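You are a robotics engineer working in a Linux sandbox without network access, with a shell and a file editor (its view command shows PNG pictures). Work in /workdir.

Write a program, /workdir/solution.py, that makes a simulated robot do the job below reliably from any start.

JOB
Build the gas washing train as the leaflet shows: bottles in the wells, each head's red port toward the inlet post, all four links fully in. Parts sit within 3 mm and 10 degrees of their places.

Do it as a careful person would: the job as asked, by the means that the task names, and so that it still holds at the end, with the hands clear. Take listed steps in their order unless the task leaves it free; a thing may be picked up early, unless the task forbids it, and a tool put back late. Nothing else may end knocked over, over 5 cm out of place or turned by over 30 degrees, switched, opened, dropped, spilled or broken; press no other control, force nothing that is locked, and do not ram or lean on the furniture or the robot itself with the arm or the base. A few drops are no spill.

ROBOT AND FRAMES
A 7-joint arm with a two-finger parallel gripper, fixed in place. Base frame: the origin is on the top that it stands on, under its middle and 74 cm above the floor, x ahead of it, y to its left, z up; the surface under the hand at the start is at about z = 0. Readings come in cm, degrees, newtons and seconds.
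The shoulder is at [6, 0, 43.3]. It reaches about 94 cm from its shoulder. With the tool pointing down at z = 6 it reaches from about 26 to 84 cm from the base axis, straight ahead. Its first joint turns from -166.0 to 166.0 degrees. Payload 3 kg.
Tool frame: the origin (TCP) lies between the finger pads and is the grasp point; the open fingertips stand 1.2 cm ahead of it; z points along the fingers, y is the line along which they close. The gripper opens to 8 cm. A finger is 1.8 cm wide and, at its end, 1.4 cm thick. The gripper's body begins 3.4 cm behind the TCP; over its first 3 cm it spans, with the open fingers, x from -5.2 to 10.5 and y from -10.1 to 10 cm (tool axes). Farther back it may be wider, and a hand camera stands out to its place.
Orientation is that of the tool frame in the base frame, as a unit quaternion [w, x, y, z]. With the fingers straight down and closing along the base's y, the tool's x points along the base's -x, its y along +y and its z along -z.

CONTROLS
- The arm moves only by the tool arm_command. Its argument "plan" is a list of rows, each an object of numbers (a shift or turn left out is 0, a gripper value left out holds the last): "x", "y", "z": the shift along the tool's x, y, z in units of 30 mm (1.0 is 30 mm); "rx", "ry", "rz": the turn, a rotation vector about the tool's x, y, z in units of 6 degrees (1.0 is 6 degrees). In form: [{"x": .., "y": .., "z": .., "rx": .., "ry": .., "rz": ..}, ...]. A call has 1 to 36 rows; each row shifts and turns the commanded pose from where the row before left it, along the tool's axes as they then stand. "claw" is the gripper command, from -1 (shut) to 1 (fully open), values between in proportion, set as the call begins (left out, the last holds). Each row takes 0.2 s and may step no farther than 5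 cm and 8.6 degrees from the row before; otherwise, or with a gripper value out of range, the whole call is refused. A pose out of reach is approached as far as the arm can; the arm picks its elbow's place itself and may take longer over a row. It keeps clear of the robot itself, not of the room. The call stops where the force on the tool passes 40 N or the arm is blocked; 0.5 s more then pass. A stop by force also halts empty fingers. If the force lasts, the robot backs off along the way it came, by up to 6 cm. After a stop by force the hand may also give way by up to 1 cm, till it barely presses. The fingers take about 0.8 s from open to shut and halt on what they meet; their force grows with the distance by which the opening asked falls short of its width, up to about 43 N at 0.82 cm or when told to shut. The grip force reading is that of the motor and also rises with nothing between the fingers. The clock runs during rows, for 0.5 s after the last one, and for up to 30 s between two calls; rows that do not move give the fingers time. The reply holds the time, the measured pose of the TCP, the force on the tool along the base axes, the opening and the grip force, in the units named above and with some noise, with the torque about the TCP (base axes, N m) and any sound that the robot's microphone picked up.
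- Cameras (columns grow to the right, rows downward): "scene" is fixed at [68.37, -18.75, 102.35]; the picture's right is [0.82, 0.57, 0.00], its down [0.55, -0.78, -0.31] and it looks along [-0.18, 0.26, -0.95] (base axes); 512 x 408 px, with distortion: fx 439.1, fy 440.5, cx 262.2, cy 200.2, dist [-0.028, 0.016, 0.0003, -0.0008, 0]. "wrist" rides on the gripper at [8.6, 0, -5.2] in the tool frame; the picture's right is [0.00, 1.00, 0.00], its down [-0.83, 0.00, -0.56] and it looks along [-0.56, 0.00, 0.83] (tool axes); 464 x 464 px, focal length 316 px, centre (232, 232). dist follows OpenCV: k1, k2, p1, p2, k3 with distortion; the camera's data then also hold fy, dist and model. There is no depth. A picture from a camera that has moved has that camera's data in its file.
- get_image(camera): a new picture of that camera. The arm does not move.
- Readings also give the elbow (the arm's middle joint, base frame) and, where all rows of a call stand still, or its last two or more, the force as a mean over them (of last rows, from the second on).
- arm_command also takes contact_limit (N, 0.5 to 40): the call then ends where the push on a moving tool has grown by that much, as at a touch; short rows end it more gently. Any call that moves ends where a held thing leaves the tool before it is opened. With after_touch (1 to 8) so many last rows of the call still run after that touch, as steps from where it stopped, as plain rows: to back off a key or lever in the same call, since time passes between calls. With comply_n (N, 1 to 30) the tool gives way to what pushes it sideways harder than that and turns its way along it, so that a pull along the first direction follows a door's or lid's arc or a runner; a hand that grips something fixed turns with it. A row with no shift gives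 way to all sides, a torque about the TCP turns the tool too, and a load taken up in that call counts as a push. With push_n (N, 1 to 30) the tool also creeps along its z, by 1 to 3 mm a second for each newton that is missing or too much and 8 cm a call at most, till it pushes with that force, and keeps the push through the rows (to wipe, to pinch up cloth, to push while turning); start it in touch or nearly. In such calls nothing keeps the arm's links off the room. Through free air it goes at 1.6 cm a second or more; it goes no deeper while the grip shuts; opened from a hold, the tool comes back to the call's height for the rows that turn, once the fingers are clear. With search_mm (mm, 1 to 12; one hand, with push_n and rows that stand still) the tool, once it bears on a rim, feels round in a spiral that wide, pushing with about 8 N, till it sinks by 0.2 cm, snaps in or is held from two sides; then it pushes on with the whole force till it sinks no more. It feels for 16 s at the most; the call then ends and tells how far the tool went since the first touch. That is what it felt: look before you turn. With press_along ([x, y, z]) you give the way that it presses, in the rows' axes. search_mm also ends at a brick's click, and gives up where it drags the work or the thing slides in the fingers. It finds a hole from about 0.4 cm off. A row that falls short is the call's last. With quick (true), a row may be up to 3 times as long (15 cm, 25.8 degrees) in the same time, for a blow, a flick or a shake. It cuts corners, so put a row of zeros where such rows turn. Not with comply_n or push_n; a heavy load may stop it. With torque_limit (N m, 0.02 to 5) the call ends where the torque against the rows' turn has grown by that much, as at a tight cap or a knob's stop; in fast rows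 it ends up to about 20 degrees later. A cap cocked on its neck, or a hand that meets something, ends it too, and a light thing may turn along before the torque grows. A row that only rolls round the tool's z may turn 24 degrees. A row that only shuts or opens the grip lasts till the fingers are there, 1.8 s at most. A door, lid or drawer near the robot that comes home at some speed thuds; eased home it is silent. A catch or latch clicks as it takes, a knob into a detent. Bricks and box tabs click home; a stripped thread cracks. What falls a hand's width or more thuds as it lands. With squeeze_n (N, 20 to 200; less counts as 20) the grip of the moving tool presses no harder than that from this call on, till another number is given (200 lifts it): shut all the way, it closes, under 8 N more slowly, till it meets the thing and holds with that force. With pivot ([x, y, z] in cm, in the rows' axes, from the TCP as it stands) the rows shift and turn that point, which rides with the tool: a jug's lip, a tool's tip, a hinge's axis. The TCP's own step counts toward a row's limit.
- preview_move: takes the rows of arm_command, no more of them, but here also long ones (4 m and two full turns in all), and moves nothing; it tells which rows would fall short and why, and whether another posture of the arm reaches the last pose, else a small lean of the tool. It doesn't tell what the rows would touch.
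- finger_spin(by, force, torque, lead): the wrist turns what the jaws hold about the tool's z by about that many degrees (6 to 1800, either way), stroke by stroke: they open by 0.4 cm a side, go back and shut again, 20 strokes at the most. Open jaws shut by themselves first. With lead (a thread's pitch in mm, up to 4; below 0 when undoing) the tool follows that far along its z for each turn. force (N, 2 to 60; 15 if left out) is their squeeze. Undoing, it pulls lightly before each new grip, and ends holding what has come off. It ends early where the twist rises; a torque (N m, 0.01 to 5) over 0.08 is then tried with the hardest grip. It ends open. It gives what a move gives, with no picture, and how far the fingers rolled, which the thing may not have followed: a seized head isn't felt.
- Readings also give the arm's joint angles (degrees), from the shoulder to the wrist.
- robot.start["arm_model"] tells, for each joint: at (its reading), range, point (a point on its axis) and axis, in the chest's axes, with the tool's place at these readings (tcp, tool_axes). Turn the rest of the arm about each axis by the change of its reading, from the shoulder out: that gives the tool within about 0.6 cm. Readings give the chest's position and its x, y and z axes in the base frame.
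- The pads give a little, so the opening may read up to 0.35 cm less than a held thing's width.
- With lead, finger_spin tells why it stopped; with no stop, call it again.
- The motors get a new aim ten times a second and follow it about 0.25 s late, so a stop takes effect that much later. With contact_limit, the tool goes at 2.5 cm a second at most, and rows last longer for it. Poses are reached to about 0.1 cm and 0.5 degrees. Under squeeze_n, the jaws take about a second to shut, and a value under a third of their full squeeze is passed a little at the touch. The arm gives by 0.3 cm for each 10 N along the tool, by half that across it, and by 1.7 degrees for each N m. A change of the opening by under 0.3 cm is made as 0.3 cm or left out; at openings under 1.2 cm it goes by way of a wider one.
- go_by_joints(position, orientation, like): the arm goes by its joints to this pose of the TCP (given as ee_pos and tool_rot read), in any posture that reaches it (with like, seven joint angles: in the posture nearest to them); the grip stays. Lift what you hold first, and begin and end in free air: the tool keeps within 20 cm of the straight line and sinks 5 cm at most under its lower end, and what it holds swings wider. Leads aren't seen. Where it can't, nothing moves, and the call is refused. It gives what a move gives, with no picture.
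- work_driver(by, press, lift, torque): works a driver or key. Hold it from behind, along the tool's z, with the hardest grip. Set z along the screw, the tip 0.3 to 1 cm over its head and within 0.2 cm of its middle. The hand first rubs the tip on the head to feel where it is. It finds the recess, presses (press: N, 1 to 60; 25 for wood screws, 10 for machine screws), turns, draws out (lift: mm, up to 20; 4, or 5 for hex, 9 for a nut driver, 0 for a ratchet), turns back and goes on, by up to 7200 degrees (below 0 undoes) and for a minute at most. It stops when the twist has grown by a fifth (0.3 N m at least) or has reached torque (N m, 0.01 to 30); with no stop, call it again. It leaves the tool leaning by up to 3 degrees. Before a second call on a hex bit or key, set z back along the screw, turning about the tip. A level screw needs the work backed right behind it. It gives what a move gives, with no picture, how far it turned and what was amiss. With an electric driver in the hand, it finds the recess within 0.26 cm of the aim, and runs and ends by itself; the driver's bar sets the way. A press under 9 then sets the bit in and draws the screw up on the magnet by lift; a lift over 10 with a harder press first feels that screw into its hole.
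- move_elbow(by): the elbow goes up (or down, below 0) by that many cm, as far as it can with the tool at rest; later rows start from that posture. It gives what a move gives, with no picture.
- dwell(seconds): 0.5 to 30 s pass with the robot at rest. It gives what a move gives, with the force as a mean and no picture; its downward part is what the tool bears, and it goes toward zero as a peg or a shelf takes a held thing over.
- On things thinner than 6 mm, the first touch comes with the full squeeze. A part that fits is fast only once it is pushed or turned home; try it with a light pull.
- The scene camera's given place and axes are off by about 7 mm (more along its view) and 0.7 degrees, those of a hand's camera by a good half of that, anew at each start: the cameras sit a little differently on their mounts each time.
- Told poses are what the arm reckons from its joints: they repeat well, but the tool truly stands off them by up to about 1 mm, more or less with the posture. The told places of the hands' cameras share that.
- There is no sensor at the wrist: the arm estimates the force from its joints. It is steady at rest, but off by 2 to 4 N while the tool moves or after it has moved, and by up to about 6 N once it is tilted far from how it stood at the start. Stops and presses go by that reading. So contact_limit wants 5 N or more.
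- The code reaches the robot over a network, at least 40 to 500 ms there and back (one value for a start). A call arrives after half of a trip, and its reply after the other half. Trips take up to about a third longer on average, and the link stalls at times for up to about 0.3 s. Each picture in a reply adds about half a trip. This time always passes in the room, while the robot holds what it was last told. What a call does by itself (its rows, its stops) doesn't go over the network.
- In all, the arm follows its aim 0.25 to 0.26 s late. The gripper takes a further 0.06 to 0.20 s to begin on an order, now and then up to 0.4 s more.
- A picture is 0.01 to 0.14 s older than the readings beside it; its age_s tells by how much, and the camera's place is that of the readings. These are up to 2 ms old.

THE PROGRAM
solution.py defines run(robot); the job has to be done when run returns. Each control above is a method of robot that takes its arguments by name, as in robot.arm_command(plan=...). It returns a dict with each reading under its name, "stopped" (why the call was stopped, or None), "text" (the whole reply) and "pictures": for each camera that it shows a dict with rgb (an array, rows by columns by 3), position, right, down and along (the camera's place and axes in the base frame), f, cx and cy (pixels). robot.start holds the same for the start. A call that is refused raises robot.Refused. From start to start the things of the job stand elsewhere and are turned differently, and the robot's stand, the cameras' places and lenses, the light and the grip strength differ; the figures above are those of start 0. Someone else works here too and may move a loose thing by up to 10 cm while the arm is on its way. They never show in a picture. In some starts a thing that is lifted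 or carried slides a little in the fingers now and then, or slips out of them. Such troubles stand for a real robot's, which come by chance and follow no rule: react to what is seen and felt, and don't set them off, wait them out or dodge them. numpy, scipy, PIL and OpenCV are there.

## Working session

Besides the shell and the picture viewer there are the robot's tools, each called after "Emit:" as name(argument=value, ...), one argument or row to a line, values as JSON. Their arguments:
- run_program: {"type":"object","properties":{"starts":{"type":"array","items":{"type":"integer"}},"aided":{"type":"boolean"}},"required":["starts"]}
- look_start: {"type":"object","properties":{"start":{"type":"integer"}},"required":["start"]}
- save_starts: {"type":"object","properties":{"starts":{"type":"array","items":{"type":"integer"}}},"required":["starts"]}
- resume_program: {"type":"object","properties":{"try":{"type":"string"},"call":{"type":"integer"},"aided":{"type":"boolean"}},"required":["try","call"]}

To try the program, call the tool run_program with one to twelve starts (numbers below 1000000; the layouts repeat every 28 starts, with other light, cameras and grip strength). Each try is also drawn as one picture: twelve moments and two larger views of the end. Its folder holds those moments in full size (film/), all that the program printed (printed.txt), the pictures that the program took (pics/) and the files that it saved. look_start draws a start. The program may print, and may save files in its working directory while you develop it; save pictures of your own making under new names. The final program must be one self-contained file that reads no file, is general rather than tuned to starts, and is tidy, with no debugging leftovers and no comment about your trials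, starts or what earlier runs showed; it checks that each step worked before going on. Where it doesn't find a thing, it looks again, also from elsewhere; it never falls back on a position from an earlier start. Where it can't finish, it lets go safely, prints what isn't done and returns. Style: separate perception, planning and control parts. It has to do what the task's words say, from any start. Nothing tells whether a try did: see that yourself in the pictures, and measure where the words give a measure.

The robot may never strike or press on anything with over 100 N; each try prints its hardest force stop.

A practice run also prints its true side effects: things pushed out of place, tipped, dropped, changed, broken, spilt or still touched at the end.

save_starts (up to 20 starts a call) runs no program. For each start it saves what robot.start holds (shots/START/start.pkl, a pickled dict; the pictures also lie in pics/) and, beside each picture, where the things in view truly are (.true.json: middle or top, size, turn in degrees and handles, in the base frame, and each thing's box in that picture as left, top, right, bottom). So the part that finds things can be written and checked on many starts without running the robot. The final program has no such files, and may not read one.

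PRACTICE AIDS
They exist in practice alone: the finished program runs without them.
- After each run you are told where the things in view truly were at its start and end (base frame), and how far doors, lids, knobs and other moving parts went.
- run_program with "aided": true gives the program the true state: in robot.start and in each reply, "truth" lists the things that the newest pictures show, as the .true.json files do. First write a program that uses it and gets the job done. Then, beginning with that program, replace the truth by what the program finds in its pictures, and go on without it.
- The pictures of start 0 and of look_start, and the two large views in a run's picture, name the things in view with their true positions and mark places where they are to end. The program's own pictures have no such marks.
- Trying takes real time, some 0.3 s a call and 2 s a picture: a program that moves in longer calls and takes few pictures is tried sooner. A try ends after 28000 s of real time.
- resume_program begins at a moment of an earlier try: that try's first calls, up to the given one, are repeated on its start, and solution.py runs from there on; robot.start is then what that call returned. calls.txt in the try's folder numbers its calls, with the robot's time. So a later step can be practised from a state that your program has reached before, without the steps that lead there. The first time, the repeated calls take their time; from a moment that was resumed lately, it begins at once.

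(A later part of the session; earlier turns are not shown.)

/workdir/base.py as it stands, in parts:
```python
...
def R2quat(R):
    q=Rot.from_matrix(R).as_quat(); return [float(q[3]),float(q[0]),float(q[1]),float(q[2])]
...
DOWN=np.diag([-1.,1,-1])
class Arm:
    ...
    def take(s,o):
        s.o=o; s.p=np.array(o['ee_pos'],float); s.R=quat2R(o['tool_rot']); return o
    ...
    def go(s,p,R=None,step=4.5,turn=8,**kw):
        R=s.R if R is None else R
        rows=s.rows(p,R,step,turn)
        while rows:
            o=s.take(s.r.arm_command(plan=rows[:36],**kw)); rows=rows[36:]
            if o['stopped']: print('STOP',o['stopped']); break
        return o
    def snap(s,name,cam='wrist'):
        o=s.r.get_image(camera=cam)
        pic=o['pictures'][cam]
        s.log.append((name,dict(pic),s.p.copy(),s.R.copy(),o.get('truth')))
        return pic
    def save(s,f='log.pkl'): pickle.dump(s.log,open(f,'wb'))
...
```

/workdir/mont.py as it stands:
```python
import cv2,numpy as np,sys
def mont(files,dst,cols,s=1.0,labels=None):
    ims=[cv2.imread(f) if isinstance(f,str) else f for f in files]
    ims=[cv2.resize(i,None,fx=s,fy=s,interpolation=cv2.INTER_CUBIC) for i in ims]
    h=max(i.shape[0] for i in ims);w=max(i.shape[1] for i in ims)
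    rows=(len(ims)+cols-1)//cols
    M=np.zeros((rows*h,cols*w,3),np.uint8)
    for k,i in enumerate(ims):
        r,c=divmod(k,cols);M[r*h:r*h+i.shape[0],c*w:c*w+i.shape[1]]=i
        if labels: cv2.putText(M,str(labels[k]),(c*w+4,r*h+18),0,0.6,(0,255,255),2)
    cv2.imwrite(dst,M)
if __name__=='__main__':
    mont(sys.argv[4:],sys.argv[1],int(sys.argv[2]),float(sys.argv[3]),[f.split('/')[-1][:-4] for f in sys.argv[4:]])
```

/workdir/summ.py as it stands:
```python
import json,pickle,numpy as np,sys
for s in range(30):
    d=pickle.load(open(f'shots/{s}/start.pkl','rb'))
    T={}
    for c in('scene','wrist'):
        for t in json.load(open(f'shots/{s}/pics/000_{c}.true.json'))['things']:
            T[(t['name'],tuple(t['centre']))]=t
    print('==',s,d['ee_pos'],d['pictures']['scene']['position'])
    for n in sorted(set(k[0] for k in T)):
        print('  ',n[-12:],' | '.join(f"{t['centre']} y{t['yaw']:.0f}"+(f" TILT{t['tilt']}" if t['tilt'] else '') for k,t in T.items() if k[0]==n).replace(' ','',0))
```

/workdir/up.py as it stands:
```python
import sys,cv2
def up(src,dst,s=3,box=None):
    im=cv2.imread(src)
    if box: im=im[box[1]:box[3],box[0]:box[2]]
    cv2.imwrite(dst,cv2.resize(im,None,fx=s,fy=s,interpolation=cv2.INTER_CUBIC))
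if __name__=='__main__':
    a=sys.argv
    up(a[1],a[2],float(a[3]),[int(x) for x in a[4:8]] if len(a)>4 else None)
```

View /workdir/v/a.png

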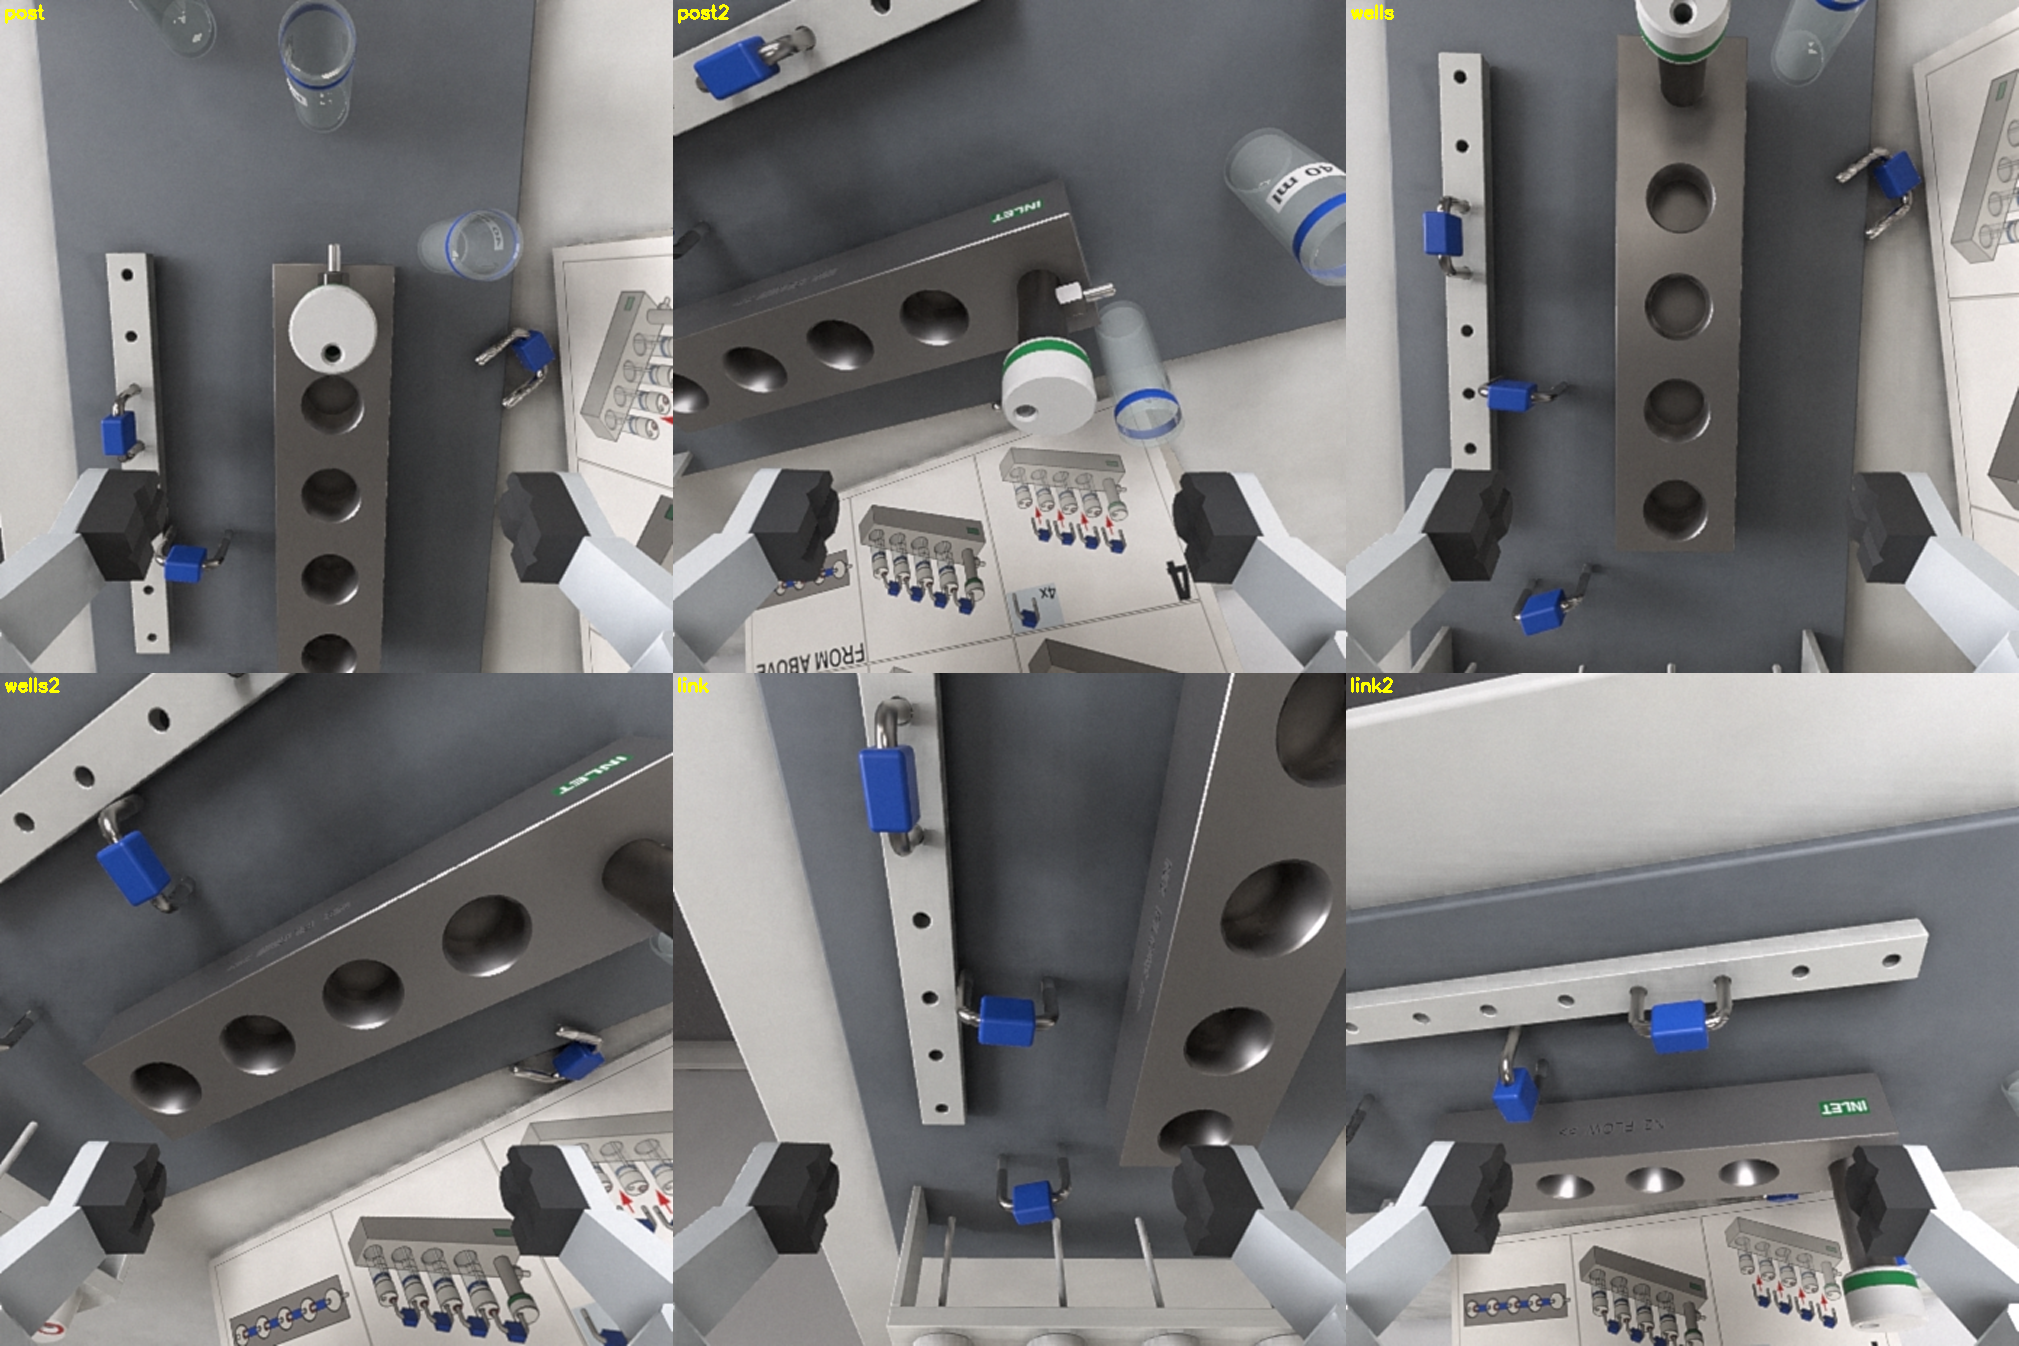

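View /workdir/v/b.png

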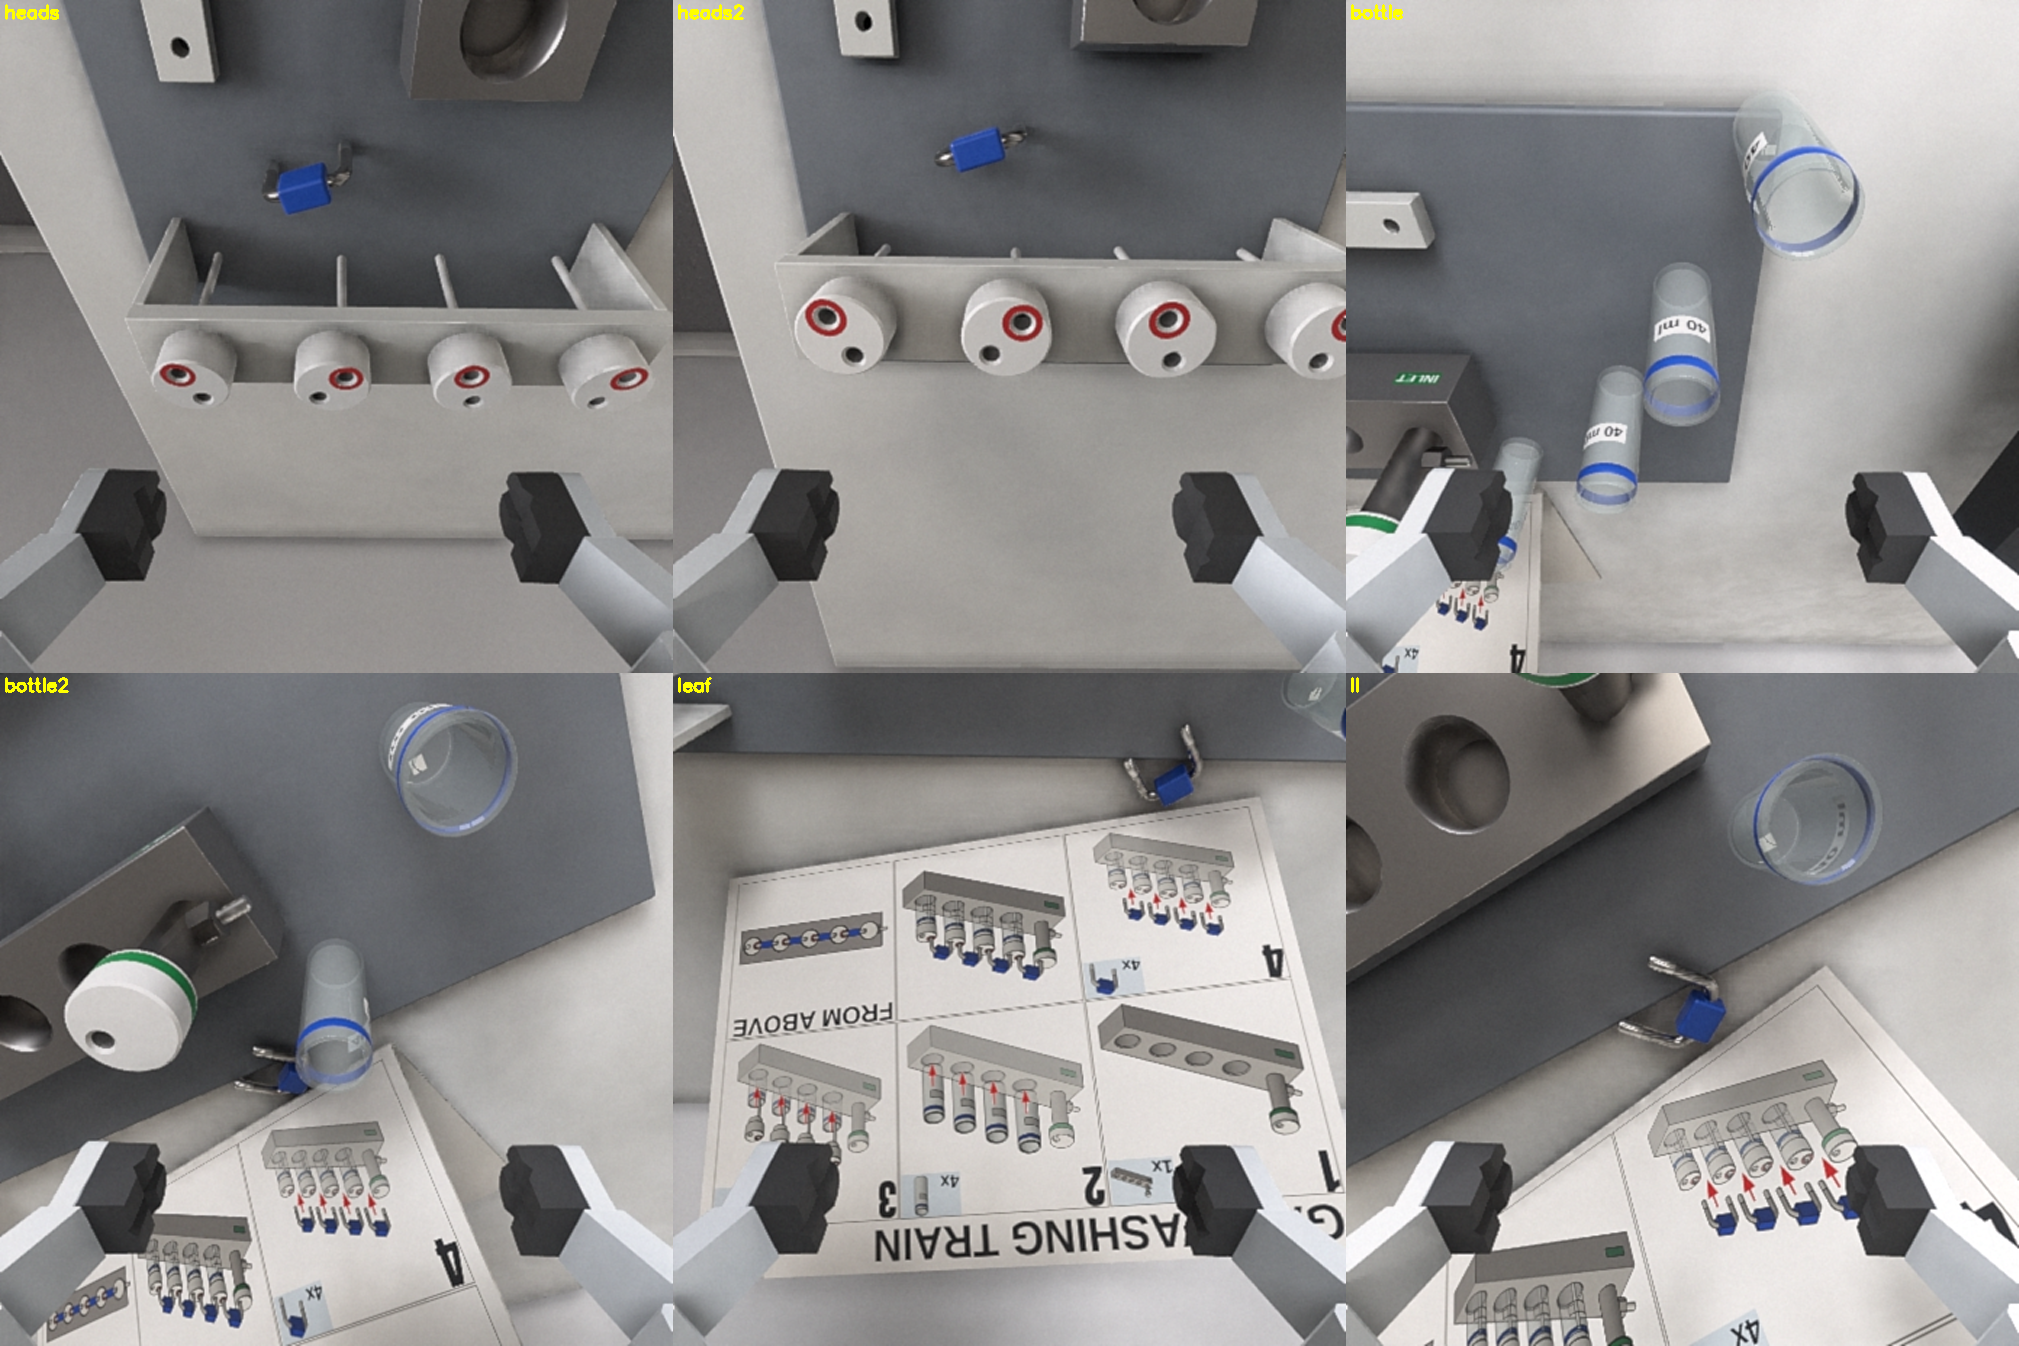

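```bash
cd /workdir; python3 -c "
import pickle,cv2,glob
from mont import mont
L=pickle.load(open('runs/004_start0/log.pkl','rb'))
I={l[0]:l[1]['rgb'][:,:,::-1].copy() for l in L}
def z(n,x,y,w=130): return cv2.resize(I[n][y:y+w,x:x+w],(520,520),interpolation=cv2.INTER_CUBIC)
mont([z('heads2',60,160),z('heads2',270,160),z('heads2',20,300),z('link2',170,170),z('ll',160,160),z('bottle',170,170)],'v/a.png',3)
for l in L[:3]:
  import numpy as np
  p,R,c=l[2],l[3],l[1]
  print(R.T@(c['position']-p),R.T@c['along'],R.T@c['right'],c['position'],c['along'],c.get('age_s'))
"
```

```text
[ 8.66509721 -0.0516468  -5.05433704] [-5.62900724e-01  8.81744521e-05  8.26464662e-01] [-1.72588651e-04  1.00000393e+00 -2.17535103e-04] [45.35 13.6  29.58] [ 0.1817  0.0027 -0.9833] 0.029
[ 8.74208336  0.05578108 -5.07887459] [-0.56386083 -0.00212911  0.8257776 ] [2.54705976e-04 9.99954007e-01 2.70339020e-03] [45.48  1.59 23.2 ] [ 0.2236  0.607  -0.7625] 0.029
[ 8.61013352 -0.06936513 -5.06739472] [-5.62433922e-01 -7.94226429e-04  8.26901821e-01] [-5.55735158e-04  1.00002084e+00  5.67248333e-04] [58.79 13.57 28.77] [ 0.0941  0.005  -0.9956] 0.045
```

View /workdir/v/a.png

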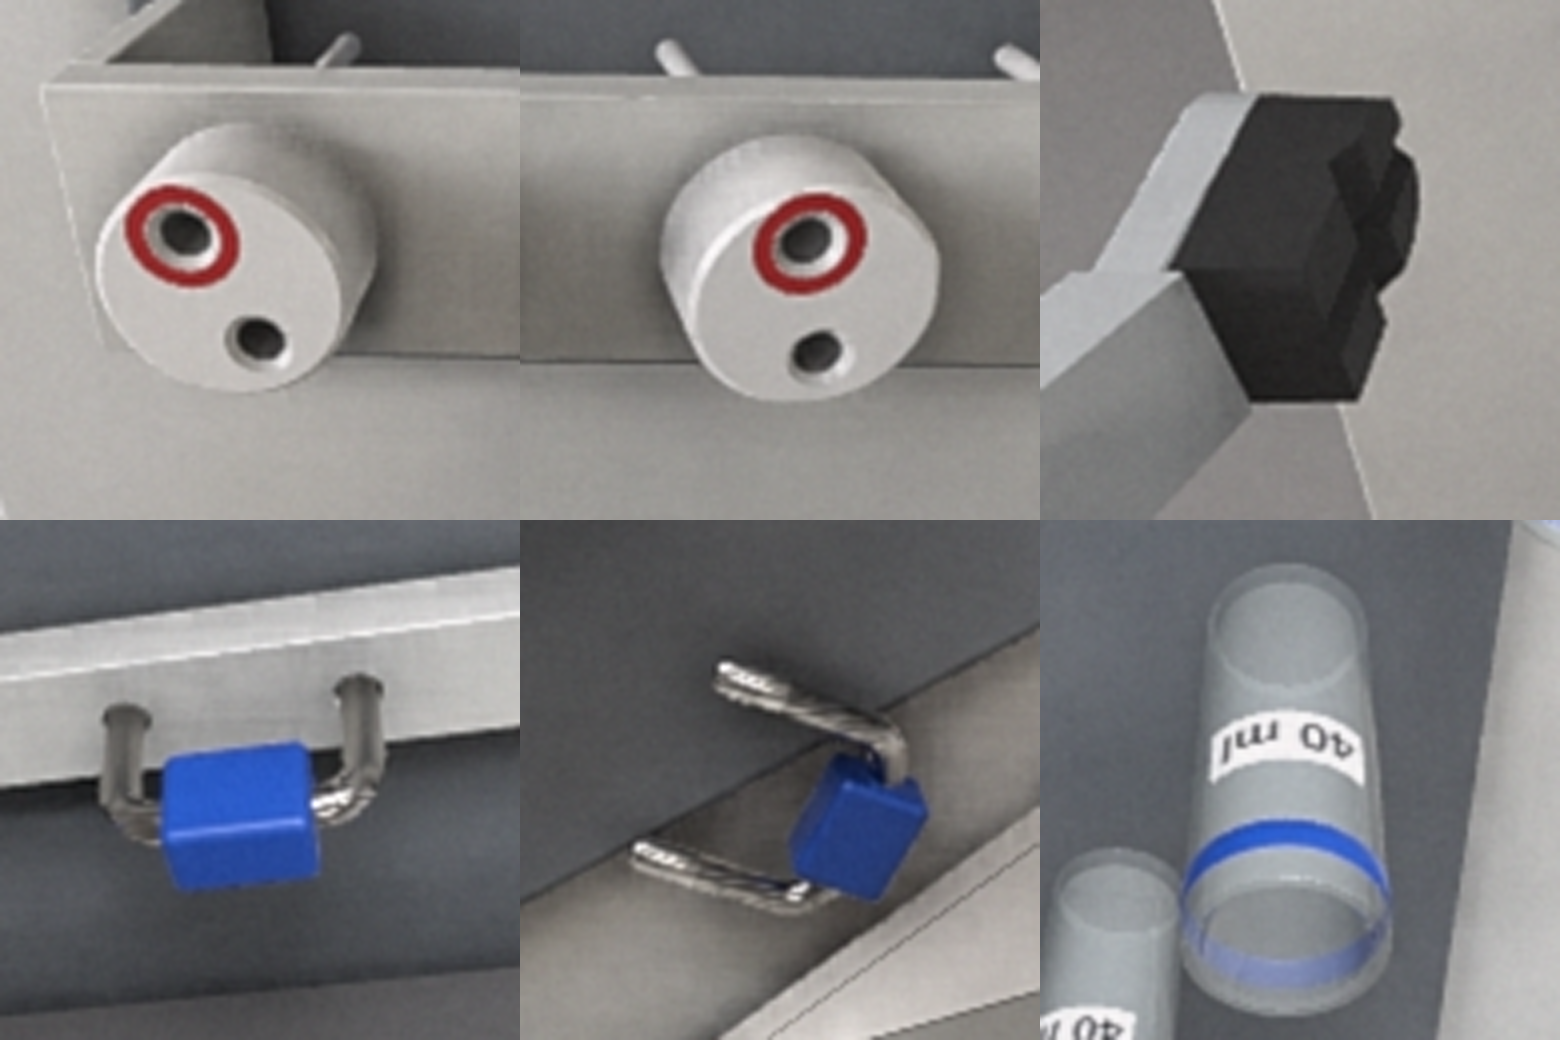

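```bash
cd /workdir; cat > exp2.py <<'E'
def run(robot):
    a=Arm(robot)
    c=robot.start['pictures']['scene']
    al=np.array(c['along']); 
    z=np.array([1.0,-0.3,0]); z-=al*(z@al); z/=np.linalg.norm(z)
    P=np.array(c['position'])+al*38+z*7
    a.go([55,0,50])
    for n,y in (('side',al),('front',np.cross(z,al)),('side2',-al),('back',-np.cross(z,al))):
        R=np.c_[np.cross(y,z),y,z]
        try:
            o=a.take(robot.go_by_joints(position=[float(v) for v in P],orientation=R2quat(R)))
            print(n,o['text'])
            a.take(robot.dwell(seconds=1))
            a.snap(n,'scene')
        except robot.Refused as e: print(n,e)
    a.take(robot.go_by_joints(position=[50,0,35],orientation=R2quat(DOWN),like=[0,0,0,140,0,40,0]))
    print(robot.preview_move(plan=[dict(x=-12,z=8)]))
    for cl in (1,0.2,-0.15,-0.6,-1):
        o=a.take(robot.arm_command(plan=[{}]*5,claw=cl)); print(cl,o['width'],o['gripper_force'],o['ee_pos'])
        a.snap('claw%s'%cl)
    a.save()
E
cat base.py exp2.py > solution.py
```

```text
(no output)
```

Emit:
run_program(
  starts=[0],
)

```text
start 0: the program ran to its end; ended at 38 s after 25 calls; force stops 0; side effects: none; picture: runs/005_start0/film.png
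truly, at the start (base frame, cm): bottle head middle [83.0, 1.4, 6.9], turned 25.0 degrees; tube link middle [77.1, 6.3, 3.3], turned 107.0 degrees; gas washing bottle middle [44.9, 20.5, 5.3], turned -136.0 degrees; bottle head middle [83.0, 7.6, 6.9], turned -40.0 degrees; tube link middle [56.0, 1.2, 3.3], turned 0.0 degrees; gas washing bottle middle [29.1, -3.2, 5.3], turned 91.0 degrees; bottle head middle [83.0, 13.8, 6.9], turned 15.0 degrees; tube link middle [64.5, 4.7, 3.3], turned 85.0 degrees; gas washing bottle middle [32.8, 5.2, 5.3], turned 0.0 degrees; bottle head middle [83.0, 20.0, 6.9], turned -20.0 degrees; tube link middle [52.2, 25.7, 1.2], turned -145.0 degrees; bottle block middle [59.0, 13.7, 6.9], turned 0.0 degrees; gas train kit board middle [59.5, 10.7, 4.7], turned 0.0 degrees; gas train leaflet middle [63.9, 40.7, 13.3], turned 10.0 degrees
truly, at the end (base frame, cm): bottle head middle [83.0, 1.4, 6.9], turned 25.0 degrees; tube link middle [77.1, 6.3, 3.3], turned 107.0 degrees; gas washing bottle middle [44.9, 20.5, 5.3], turned -136.0 degrees; bottle head middle [83.0, 7.6, 6.9], turned -40.0 degrees; tube link middle [56.0, 1.2, 3.3], turned 0.0 degrees; gas washing bottle middle [29.1, -3.2, 5.3], turned 91.0 degrees; bottle head middle [83.0, 13.8, 6.9], turned 15.0 degrees; tube link middle [64.5, 4.7, 3.3], turned 85.0 degrees; bottle head middle [83.0, 20.0, 6.9], turned -20.0 degrees; tube link middle [52.2, 25.7, 1.2], turned -145.0 degrees; bottle block middle [59.0, 13.7, 6.9], turned 0.0 degrees; gas train kit board middle [59.5, 10.7, 4.7], turned 0.0 degrees
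side time_s: 5.3
ee_pos: [68.16, -10.63, 64.55]
tool_rot: [0.43, -0.417, 0.667, -0.444]
wrist_force: [-1.8, -2.2, -1.4]
moment: [-0.1, -0.55, 0.3]
width: 7.99
gripper_force: 0.0
joint angles: [64.5, -29.1, -68.5, 117.5, -116.7, 19.5, 15.9]
elbow: [7.5, -14.81, 72.4]
chest position: [0.01, 0.0, 43.29]
chest axes: [[1.0, 0.0, 0.0], [0.0, 1.0, 0.0], [0.0, 0.0, 1.0]]
front time_s: 9.8
ee_pos: [68.16, -10.64, 64.53]
tool_rot: [0.616, 0.176, 0.768, -0.011]
wrist_force: [-2.0, -1.1, -1.1]
moment: [-0.3, -0.42, 0.16]
width: 7.99
gripper_force: 0.0
joint angles: [76.0, -49.6, -69.0, 120.7, -119.3, 36.6, 92.1]
elbow: [8.1, -23.4, 66.01]
chest position: [0.01, 0.0, 43.29]
chest axes: [[1.0, 0.0, 0.0], [0.0, 1.0, 0.0], [0.0, 0.0, 1.0]]
side2 time_s: 17.9
ee_pos: [68.15, -10.61, 64.58]
tool_rot: [0.444, 0.668, 0.419, 0.427]
wrist_force: [-1.8, -2.3, -1.4]
moment: [-0.13, -0.4, 0.51]
width: 7.99
gripper_force: 0.1
joint angles: [27.6, -8.9, -41.8, 111.7, -123.2, 1.9, -140.8]
elbow: [9.62, -4.29, 75.49]
chest position: [0.01, 0.0, 43.29]
chest axes: [[1.0, 0.0, 0.0], [0.0, 1.0, 0.0], [0.0, 0.0, 1.0]]
back time_s: 22.0
ee_pos: [68.18, -10.62, 64.58]
tool_rot: [0.012, 0.767, -0.176, 0.617]
wrist_force: [-0.4, -1.0, -1.2]
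moment: [-0.21, -0.39, 0.22]
width: 7.99
gripper_force: 0.1
joint angles: [68.2, -34.6, -69.1, 118.5, -116.8, 24.4, -78.5]
elbow: [7.37, -17.3, 70.99]
chest position: [0.01, 0.0, 43.29]
chest axes: [[1.0, 0.0, 0.0], [0.0, 1.0, 0.0], [0.0, 0.0, 1.0]]
{'stopped': None, 'text': 'every row is in reach', 'every row is in reach': '', 'pictures': {}}
1 7.99 0.0 [49.96, 0.04, 34.99]
0.2 4.81 0.1 [49.96, 0.04, 34.99]
-0.15 3.4 0.1 [49.96, 0.04, 34.98]
-0.6 1.6 0.1 [50.0, -0.02, 35.0]
-1 0.0 32.7 [50.0, -0.01, 34.99]
```

```bash
cd /workdir; cat > geo.py <<'E'
import numpy as np,cv2
def proj(c,P):
    P=np.asarray(P,float)-c['position']
    x,y,z=P@c['right'],P@c['down'],P@c['along']
    x=x/z;y=y/z
    if 'dist' in c:
        k1,k2,p1,p2,k3=c['dist'];r=x*x+y*y;g=1+k1*r+k2*r*r+k3*r**3
        x,y=x*g+2*p1*x*y+p2*(r+2*x*x),y*g+p1*(r+2*y*y)+2*p2*x*y
    return np.stack([c['f']*x+c['cx'],c.get('fy',c['f'])*y+c['cy']],-1)
E
python3 -c "
import pickle,cv2,numpy as np
from geo import *
from mont import mont
L=pickle.load(open('runs/005_start0/log.pkl','rb'))
out=[]
for n,c,p,R,_ in L[:4]:
  s=18
  ax=0 if n.startswith('side') else 1
  A,Z=np.meshgrid(np.arange(-14*s,14*s)/s,np.arange(-30*s,4*s)/s)
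  P=np.zeros(A.shape+(3,));P[...,ax]=A;P[...,2]=Z
  uv=proj(c,P@R.T+p).astype(np.float32)
  im=cv2.remap(c['rgb'][:,:,::-1].copy(),uv[...,0],uv[...,1],cv2.INTER_CUBIC)
  for a in range(-14,14,2):
    for z in range(-30,4,2): cv2.circle(im,((a+14)*s,(z+30)*s),2 if a and z else 3,(0,0,255) if a and z else (0,255,0),-1)
  out.append(im)
mont(out,'v/a.png',4)
mont([l[1]['rgb'][270:,:,::-1].copy() for l in L[4:]],'v/b.png',3,1.3)
"
```

```text
(no output)
```

View /workdir/v/a.png

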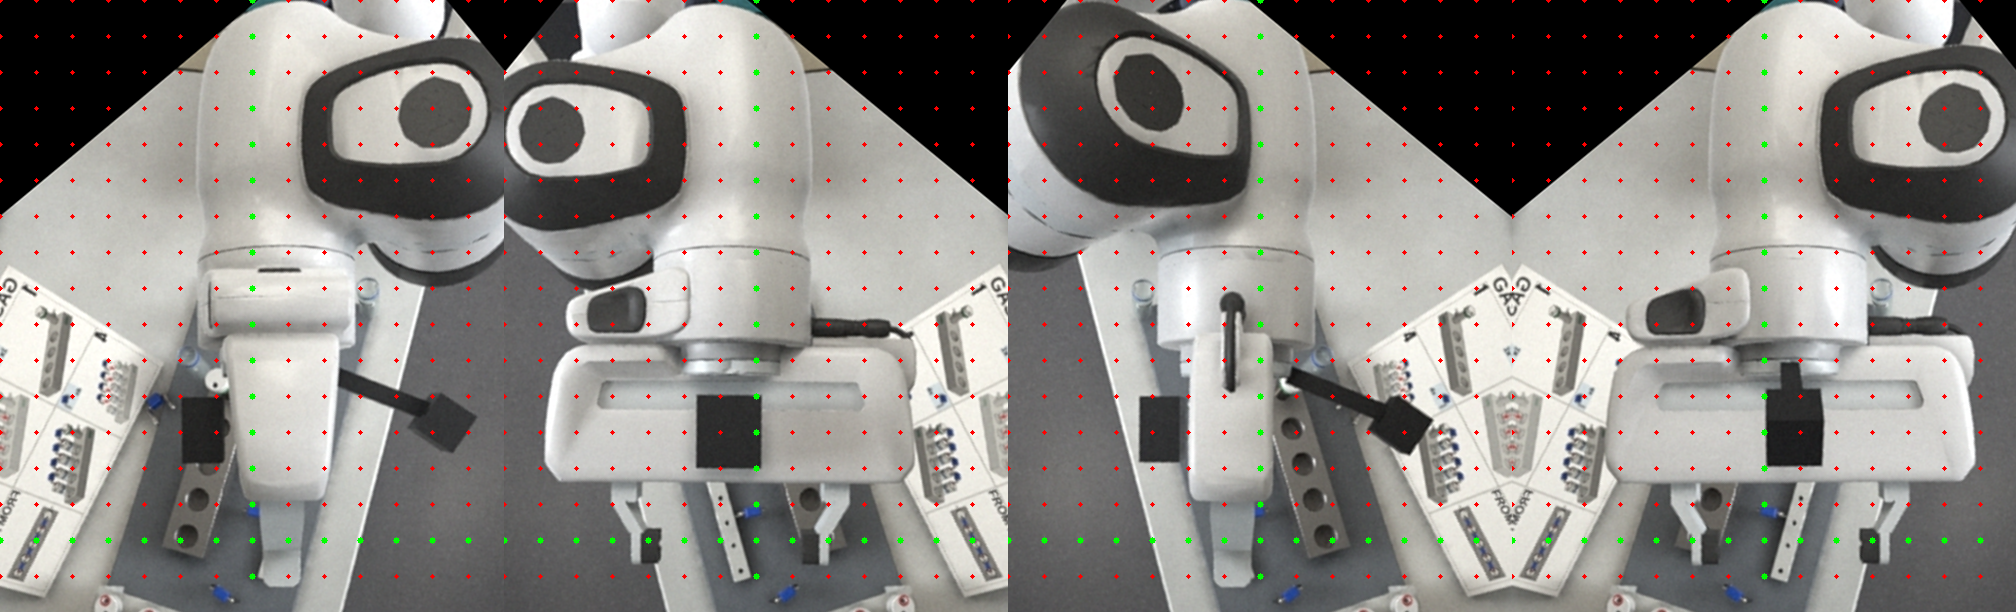

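View /workdir/v/b.png

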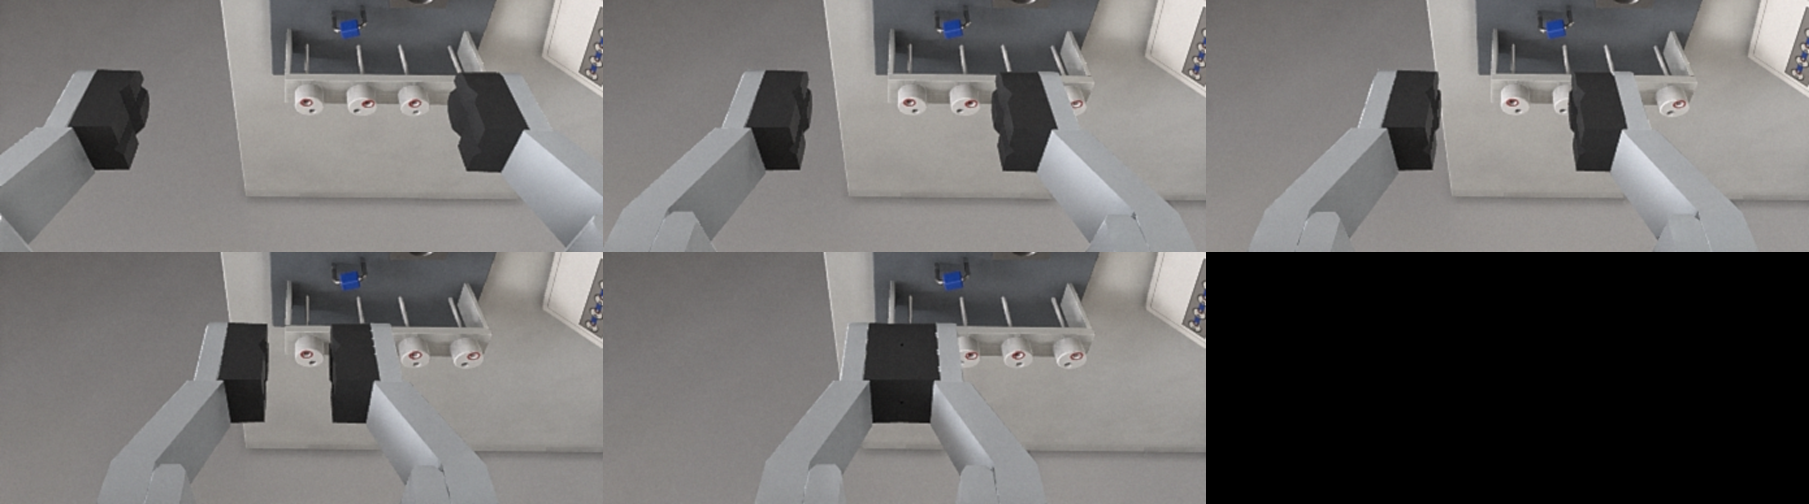

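```bash
cd /workdir; python3 -c "
import pickle,cv2,numpy as np
from geo import *
from mont import mont
out=[]
for s in (3,9,20,18,2,14,26,22):
  c=pickle.load(open(f'shots/{s}/start.pkl','rb'))['pictures']['scene']
  k=6
  Y,X=np.meshgrid(np.arange(-40*k,40*k)/k,np.arange(-35*k,35*k)/k)
  P=np.stack([X,Y,0*X+10],-1)
  uv=proj(c,P).astype(np.float32)
  im=cv2.remap(c['rgb'][:,:,::-1].copy(),uv[...,0],uv[...,1],cv2.INTER_CUBIC)
  im=np.uint8((im/255.)**0.6*255)
  for x in range(-35,35,5):
    for y in range(-40,40,5): cv2.circle(im,((y+40)*k,(x+35)*k),1 if x and y else 2,(0,0,255) if x and y else (0,255,0),-1)
  out.append(im)
mont(out,'v/a.png',4,1,[3,9,20,18,2,14,26,22])
"
```

```text
(no output)
```

View /workdir/v/a.png

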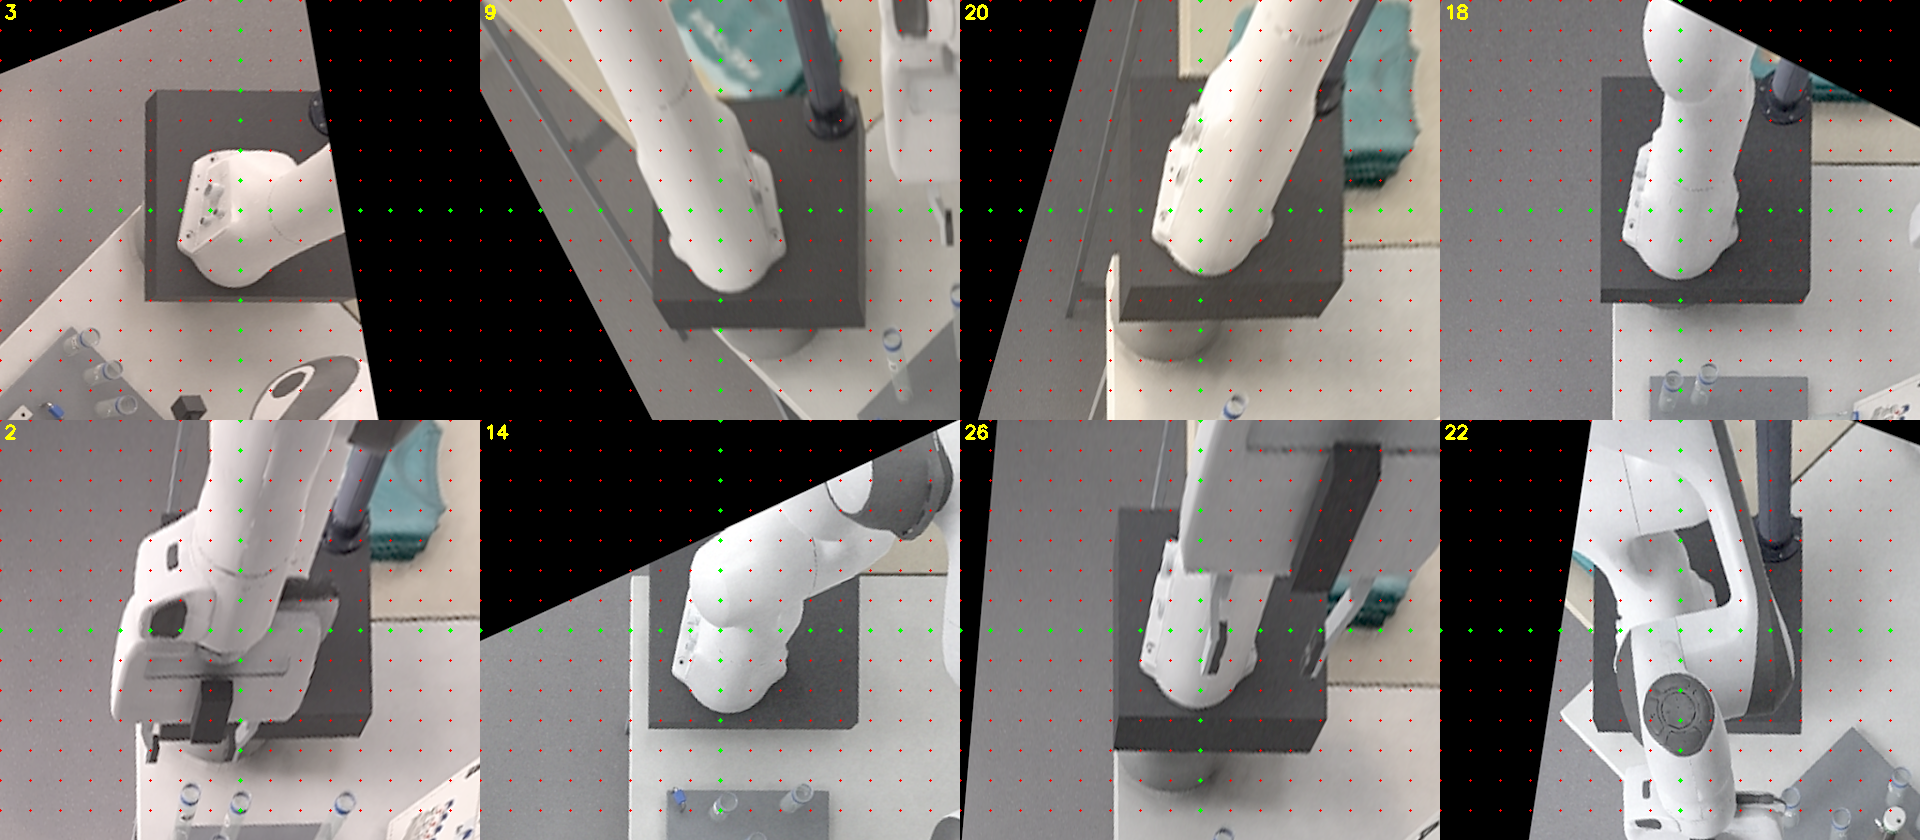

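```bash
cd /workdir
cat > meas.py <<'E'
import pickle,numpy as np,cv2
from scipy.optimize import least_squares
from scipy.spatial.transform import Rotation as Rot
from scipy.ndimage import map_coordinates
L=pickle.load(open('runs/004_start0/log.pkl','rb'))
C={l[0]:l[1] for l in L}
def proj(c,m,P):
    R=np.c_[c['right'],c['down'],c['along']]
    Q=Rot.from_rotvec(m[3:6]/57.3).inv().apply((P-c['position'])@R-m[:3])
    return Q[:,:2]/Q[:,2:]*c['f']+[c['cx'],c['cy']]
A=np.linspace(0,2*np.pi,32,endpoint=False);U=np.c_[np.cos(A),np.sin(A),0*A]
def edges(img,uv,n,r,pol):
    t=np.arange(-r,r+.01,.25)
    S=uv[:,None]+n[:,None]*t[None,:,None]
    v=map_coordinates(img,[S[...,1],S[...,0]],order=1)
    g=(v[:,4:]-v[:,:-4]); g=np.abs(g) if pol==0 else g*pol
    k=g.argmax(1); return uv+n*t[2:-2][k][:,None],g.max(1)
F={}
for i,x in enumerate([46.8,50.8,54,58,61.2,65.2,68.4,72.4]):
    v={0:'post wells link2 bottle',1:'post wells link2 wells2',4:'wells link link2 wells2',5:'wells link link2 wells2 post',6:'wells link link2',7:'post link heads heads2'}.get(i)
    if v: F['r%d'%i]=([x,1.2,2.2,.35],v.split(),'g',1)
for i,x in enumerate([53.9,59.3,64.7,70.1]): F['w%d'%i]=([x,13.7,5,1.68],['wells','wells2','post2']+(['post'] if i in(1,2) else []) if i<3 else ['wells','wells2','post'],'g',0)
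F['post']=([48.6,13.7,12.8,1.65],['post','post2','bottle2'],'g',0)
F['pp']=([49.3,13.7,12.6,.3],['post','post2','bottle2','wells'],'g',1)
for i,(y,a) in enumerate([(1.4,25),(7.6,-40),(13.8,15)]):
    d=np.array([np.cos(np.radians(a)),np.sin(np.radians(a))])*.75
    F['red%d'%i]=([83-d[0],y-d[1],11.4,.7],['heads','heads2'],'r',-1)
    F['redi%d'%i]=([83-d[0],y-d[1],11.4,.5],['heads','heads2'],'r',1)
    F['o%d'%i]=([83+d[0],y+d[1],11.2,.3],['heads','heads2'],'g',1)
    F['top%d'%i]=([83,y,11.4,1.65],['heads','heads2'],'g',0)
F['band']=([32.8,5.2,8.4,1.6],[],'b',0)
del F['band']
K=list(F);X=np.r_[np.zeros(6),np.concatenate([F[k][0] for k in K])]
def ch(c,w):
    im=c['rgb'].astype(np.float32)
    return cv2.GaussianBlur(im.mean(2) if w=='g' else im[...,0]-im[...,1],(0,0),.6)
from scipy.ndimage import shift
for it,r in enumerate([14,10,8,6,4,3,3,2,2,2]):
    obs=[]
    for j,k in enumerate(K):
        if it<3 and not(k[0]=='r' and k[1]!='e' or k in('pp',) or k[:4] in('red0','red1','red2')): continue
        for v in F[k][1]:
            x=X[6+4*j:10+4*j];uv=proj(C[v],X,x[:3]+U*x[3])
            img=ch(C[v],F[k][2])
            def nrm(uv):
                t=np.roll(uv,-1,0)-np.roll(uv,1,0);n=np.c_[t[:,1],-t[:,0]];n/=np.linalg.norm(n,axis=1)[:,None]
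                return n*np.sign((n*(uv-uv.mean(0))).sum())
            n=nrm(uv)
            if it<3:
                best=max(((F[k][3]*(map_coordinates(img,(uv+n*1.5+[a,b])[:,::-1].T,order=1)-map_coordinates(img,(uv-n*1.5+[a,b])[:,::-1].T,order=1))).sum(),a,b) for a in range(-r,r+1) for b in range(-r,r+1))
                uv=uv+best[1:]
            e,g=edges(img,uv,n,3 if it<3 else r,F[k][3])
            ok=(g>4)&(e>2).all(1)&(e<461).all(1)
            obs.append((j,v,e[ok],n[ok],ok))
    X0=X.copy()
    def res(X):
        o=[((proj(C[v],X,X[6+4*j:9+4*j]+U[ok]*X[9+4*j])-e)*n).sum(1) for j,v,e,n,ok in obs]
        return np.concatenate(o+[(X-X0)*.5])
    s=least_squares(res,X,loss='cauchy',f_scale=.7 if it>2 else 2);X=s.x
    print(it,np.median(np.abs(s.fun)).round(2),X[:6].round(2))
for j,k in enumerate(K): print(k,X[6+4*j:10+4*j].round(2))
np.save('m0.npy',X[:6])
E
python3 meas.py
```

```text
0 0.2 [ 0.   -0.03 -0.51 -0.05  0.36 -0.6 ]
1 0.22 [ 0.01 -0.08 -0.49 -0.14  0.34 -0.62]
2 0.24 [ 0.   -0.08 -0.49 -0.15  0.36 -0.61]
3 0.27 [-0.01  0.01 -0.55  0.    0.36 -0.56]
4 0.25 [ 0.    0.03 -0.55  0.03  0.33 -0.56]
5 0.25 [-0.    0.03 -0.56  0.04  0.34 -0.56]
6 0.25 [-0.    0.04 -0.56  0.04  0.34 -0.56]
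7 0.25 [ 0.01  0.04 -0.56  0.05  0.33 -0.57]
8 0.25 [ 0.    0.04 -0.55  0.05  0.33 -0.57]
9 0.25 [ 0.    0.04 -0.55  0.05  0.34 -0.57]
r0 [46.75  1.07  2.08  0.34]
r1 [50.54  1.06  2.09  0.34]
r4 [61.14  1.04  2.1   0.36]
r5 [64.93  1.05  2.1   0.35]
r6 [68.33  1.04  2.12  0.34]
r7 [72.16  1.04  2.06  0.35]
w0 [53.87 13.56  5.14  1.77]
w1 [59.45 13.54  5.16  1.75]
w2 [64.99 13.53  5.18  1.73]
w3 [70.55 13.52  5.22  1.72]
post [48.24 13.57 12.73  1.7 ]
pp [49.18 13.57 12.64  0.34]
red0 [82.12  0.91 11.36  0.73]
redi0 [82.12  0.91 11.35  0.49]
o0 [83.72  1.66 11.25  0.32]
top0 [82.92  1.25 11.35  1.62]
red1 [82.24  8.06 11.37  0.73]
redi1 [82.25  8.06 11.36  0.48]
o1 [83.56  6.87 11.29  0.34]
top1 [82.95  7.45 11.36  1.61]
red2 [82.07 13.41 11.37  0.73]
redi2 [82.07 13.42 11.37  0.48]
o2 [83.78 13.85 11.27  0.33]
top2 [82.91 13.65 11.4   1.62]
```

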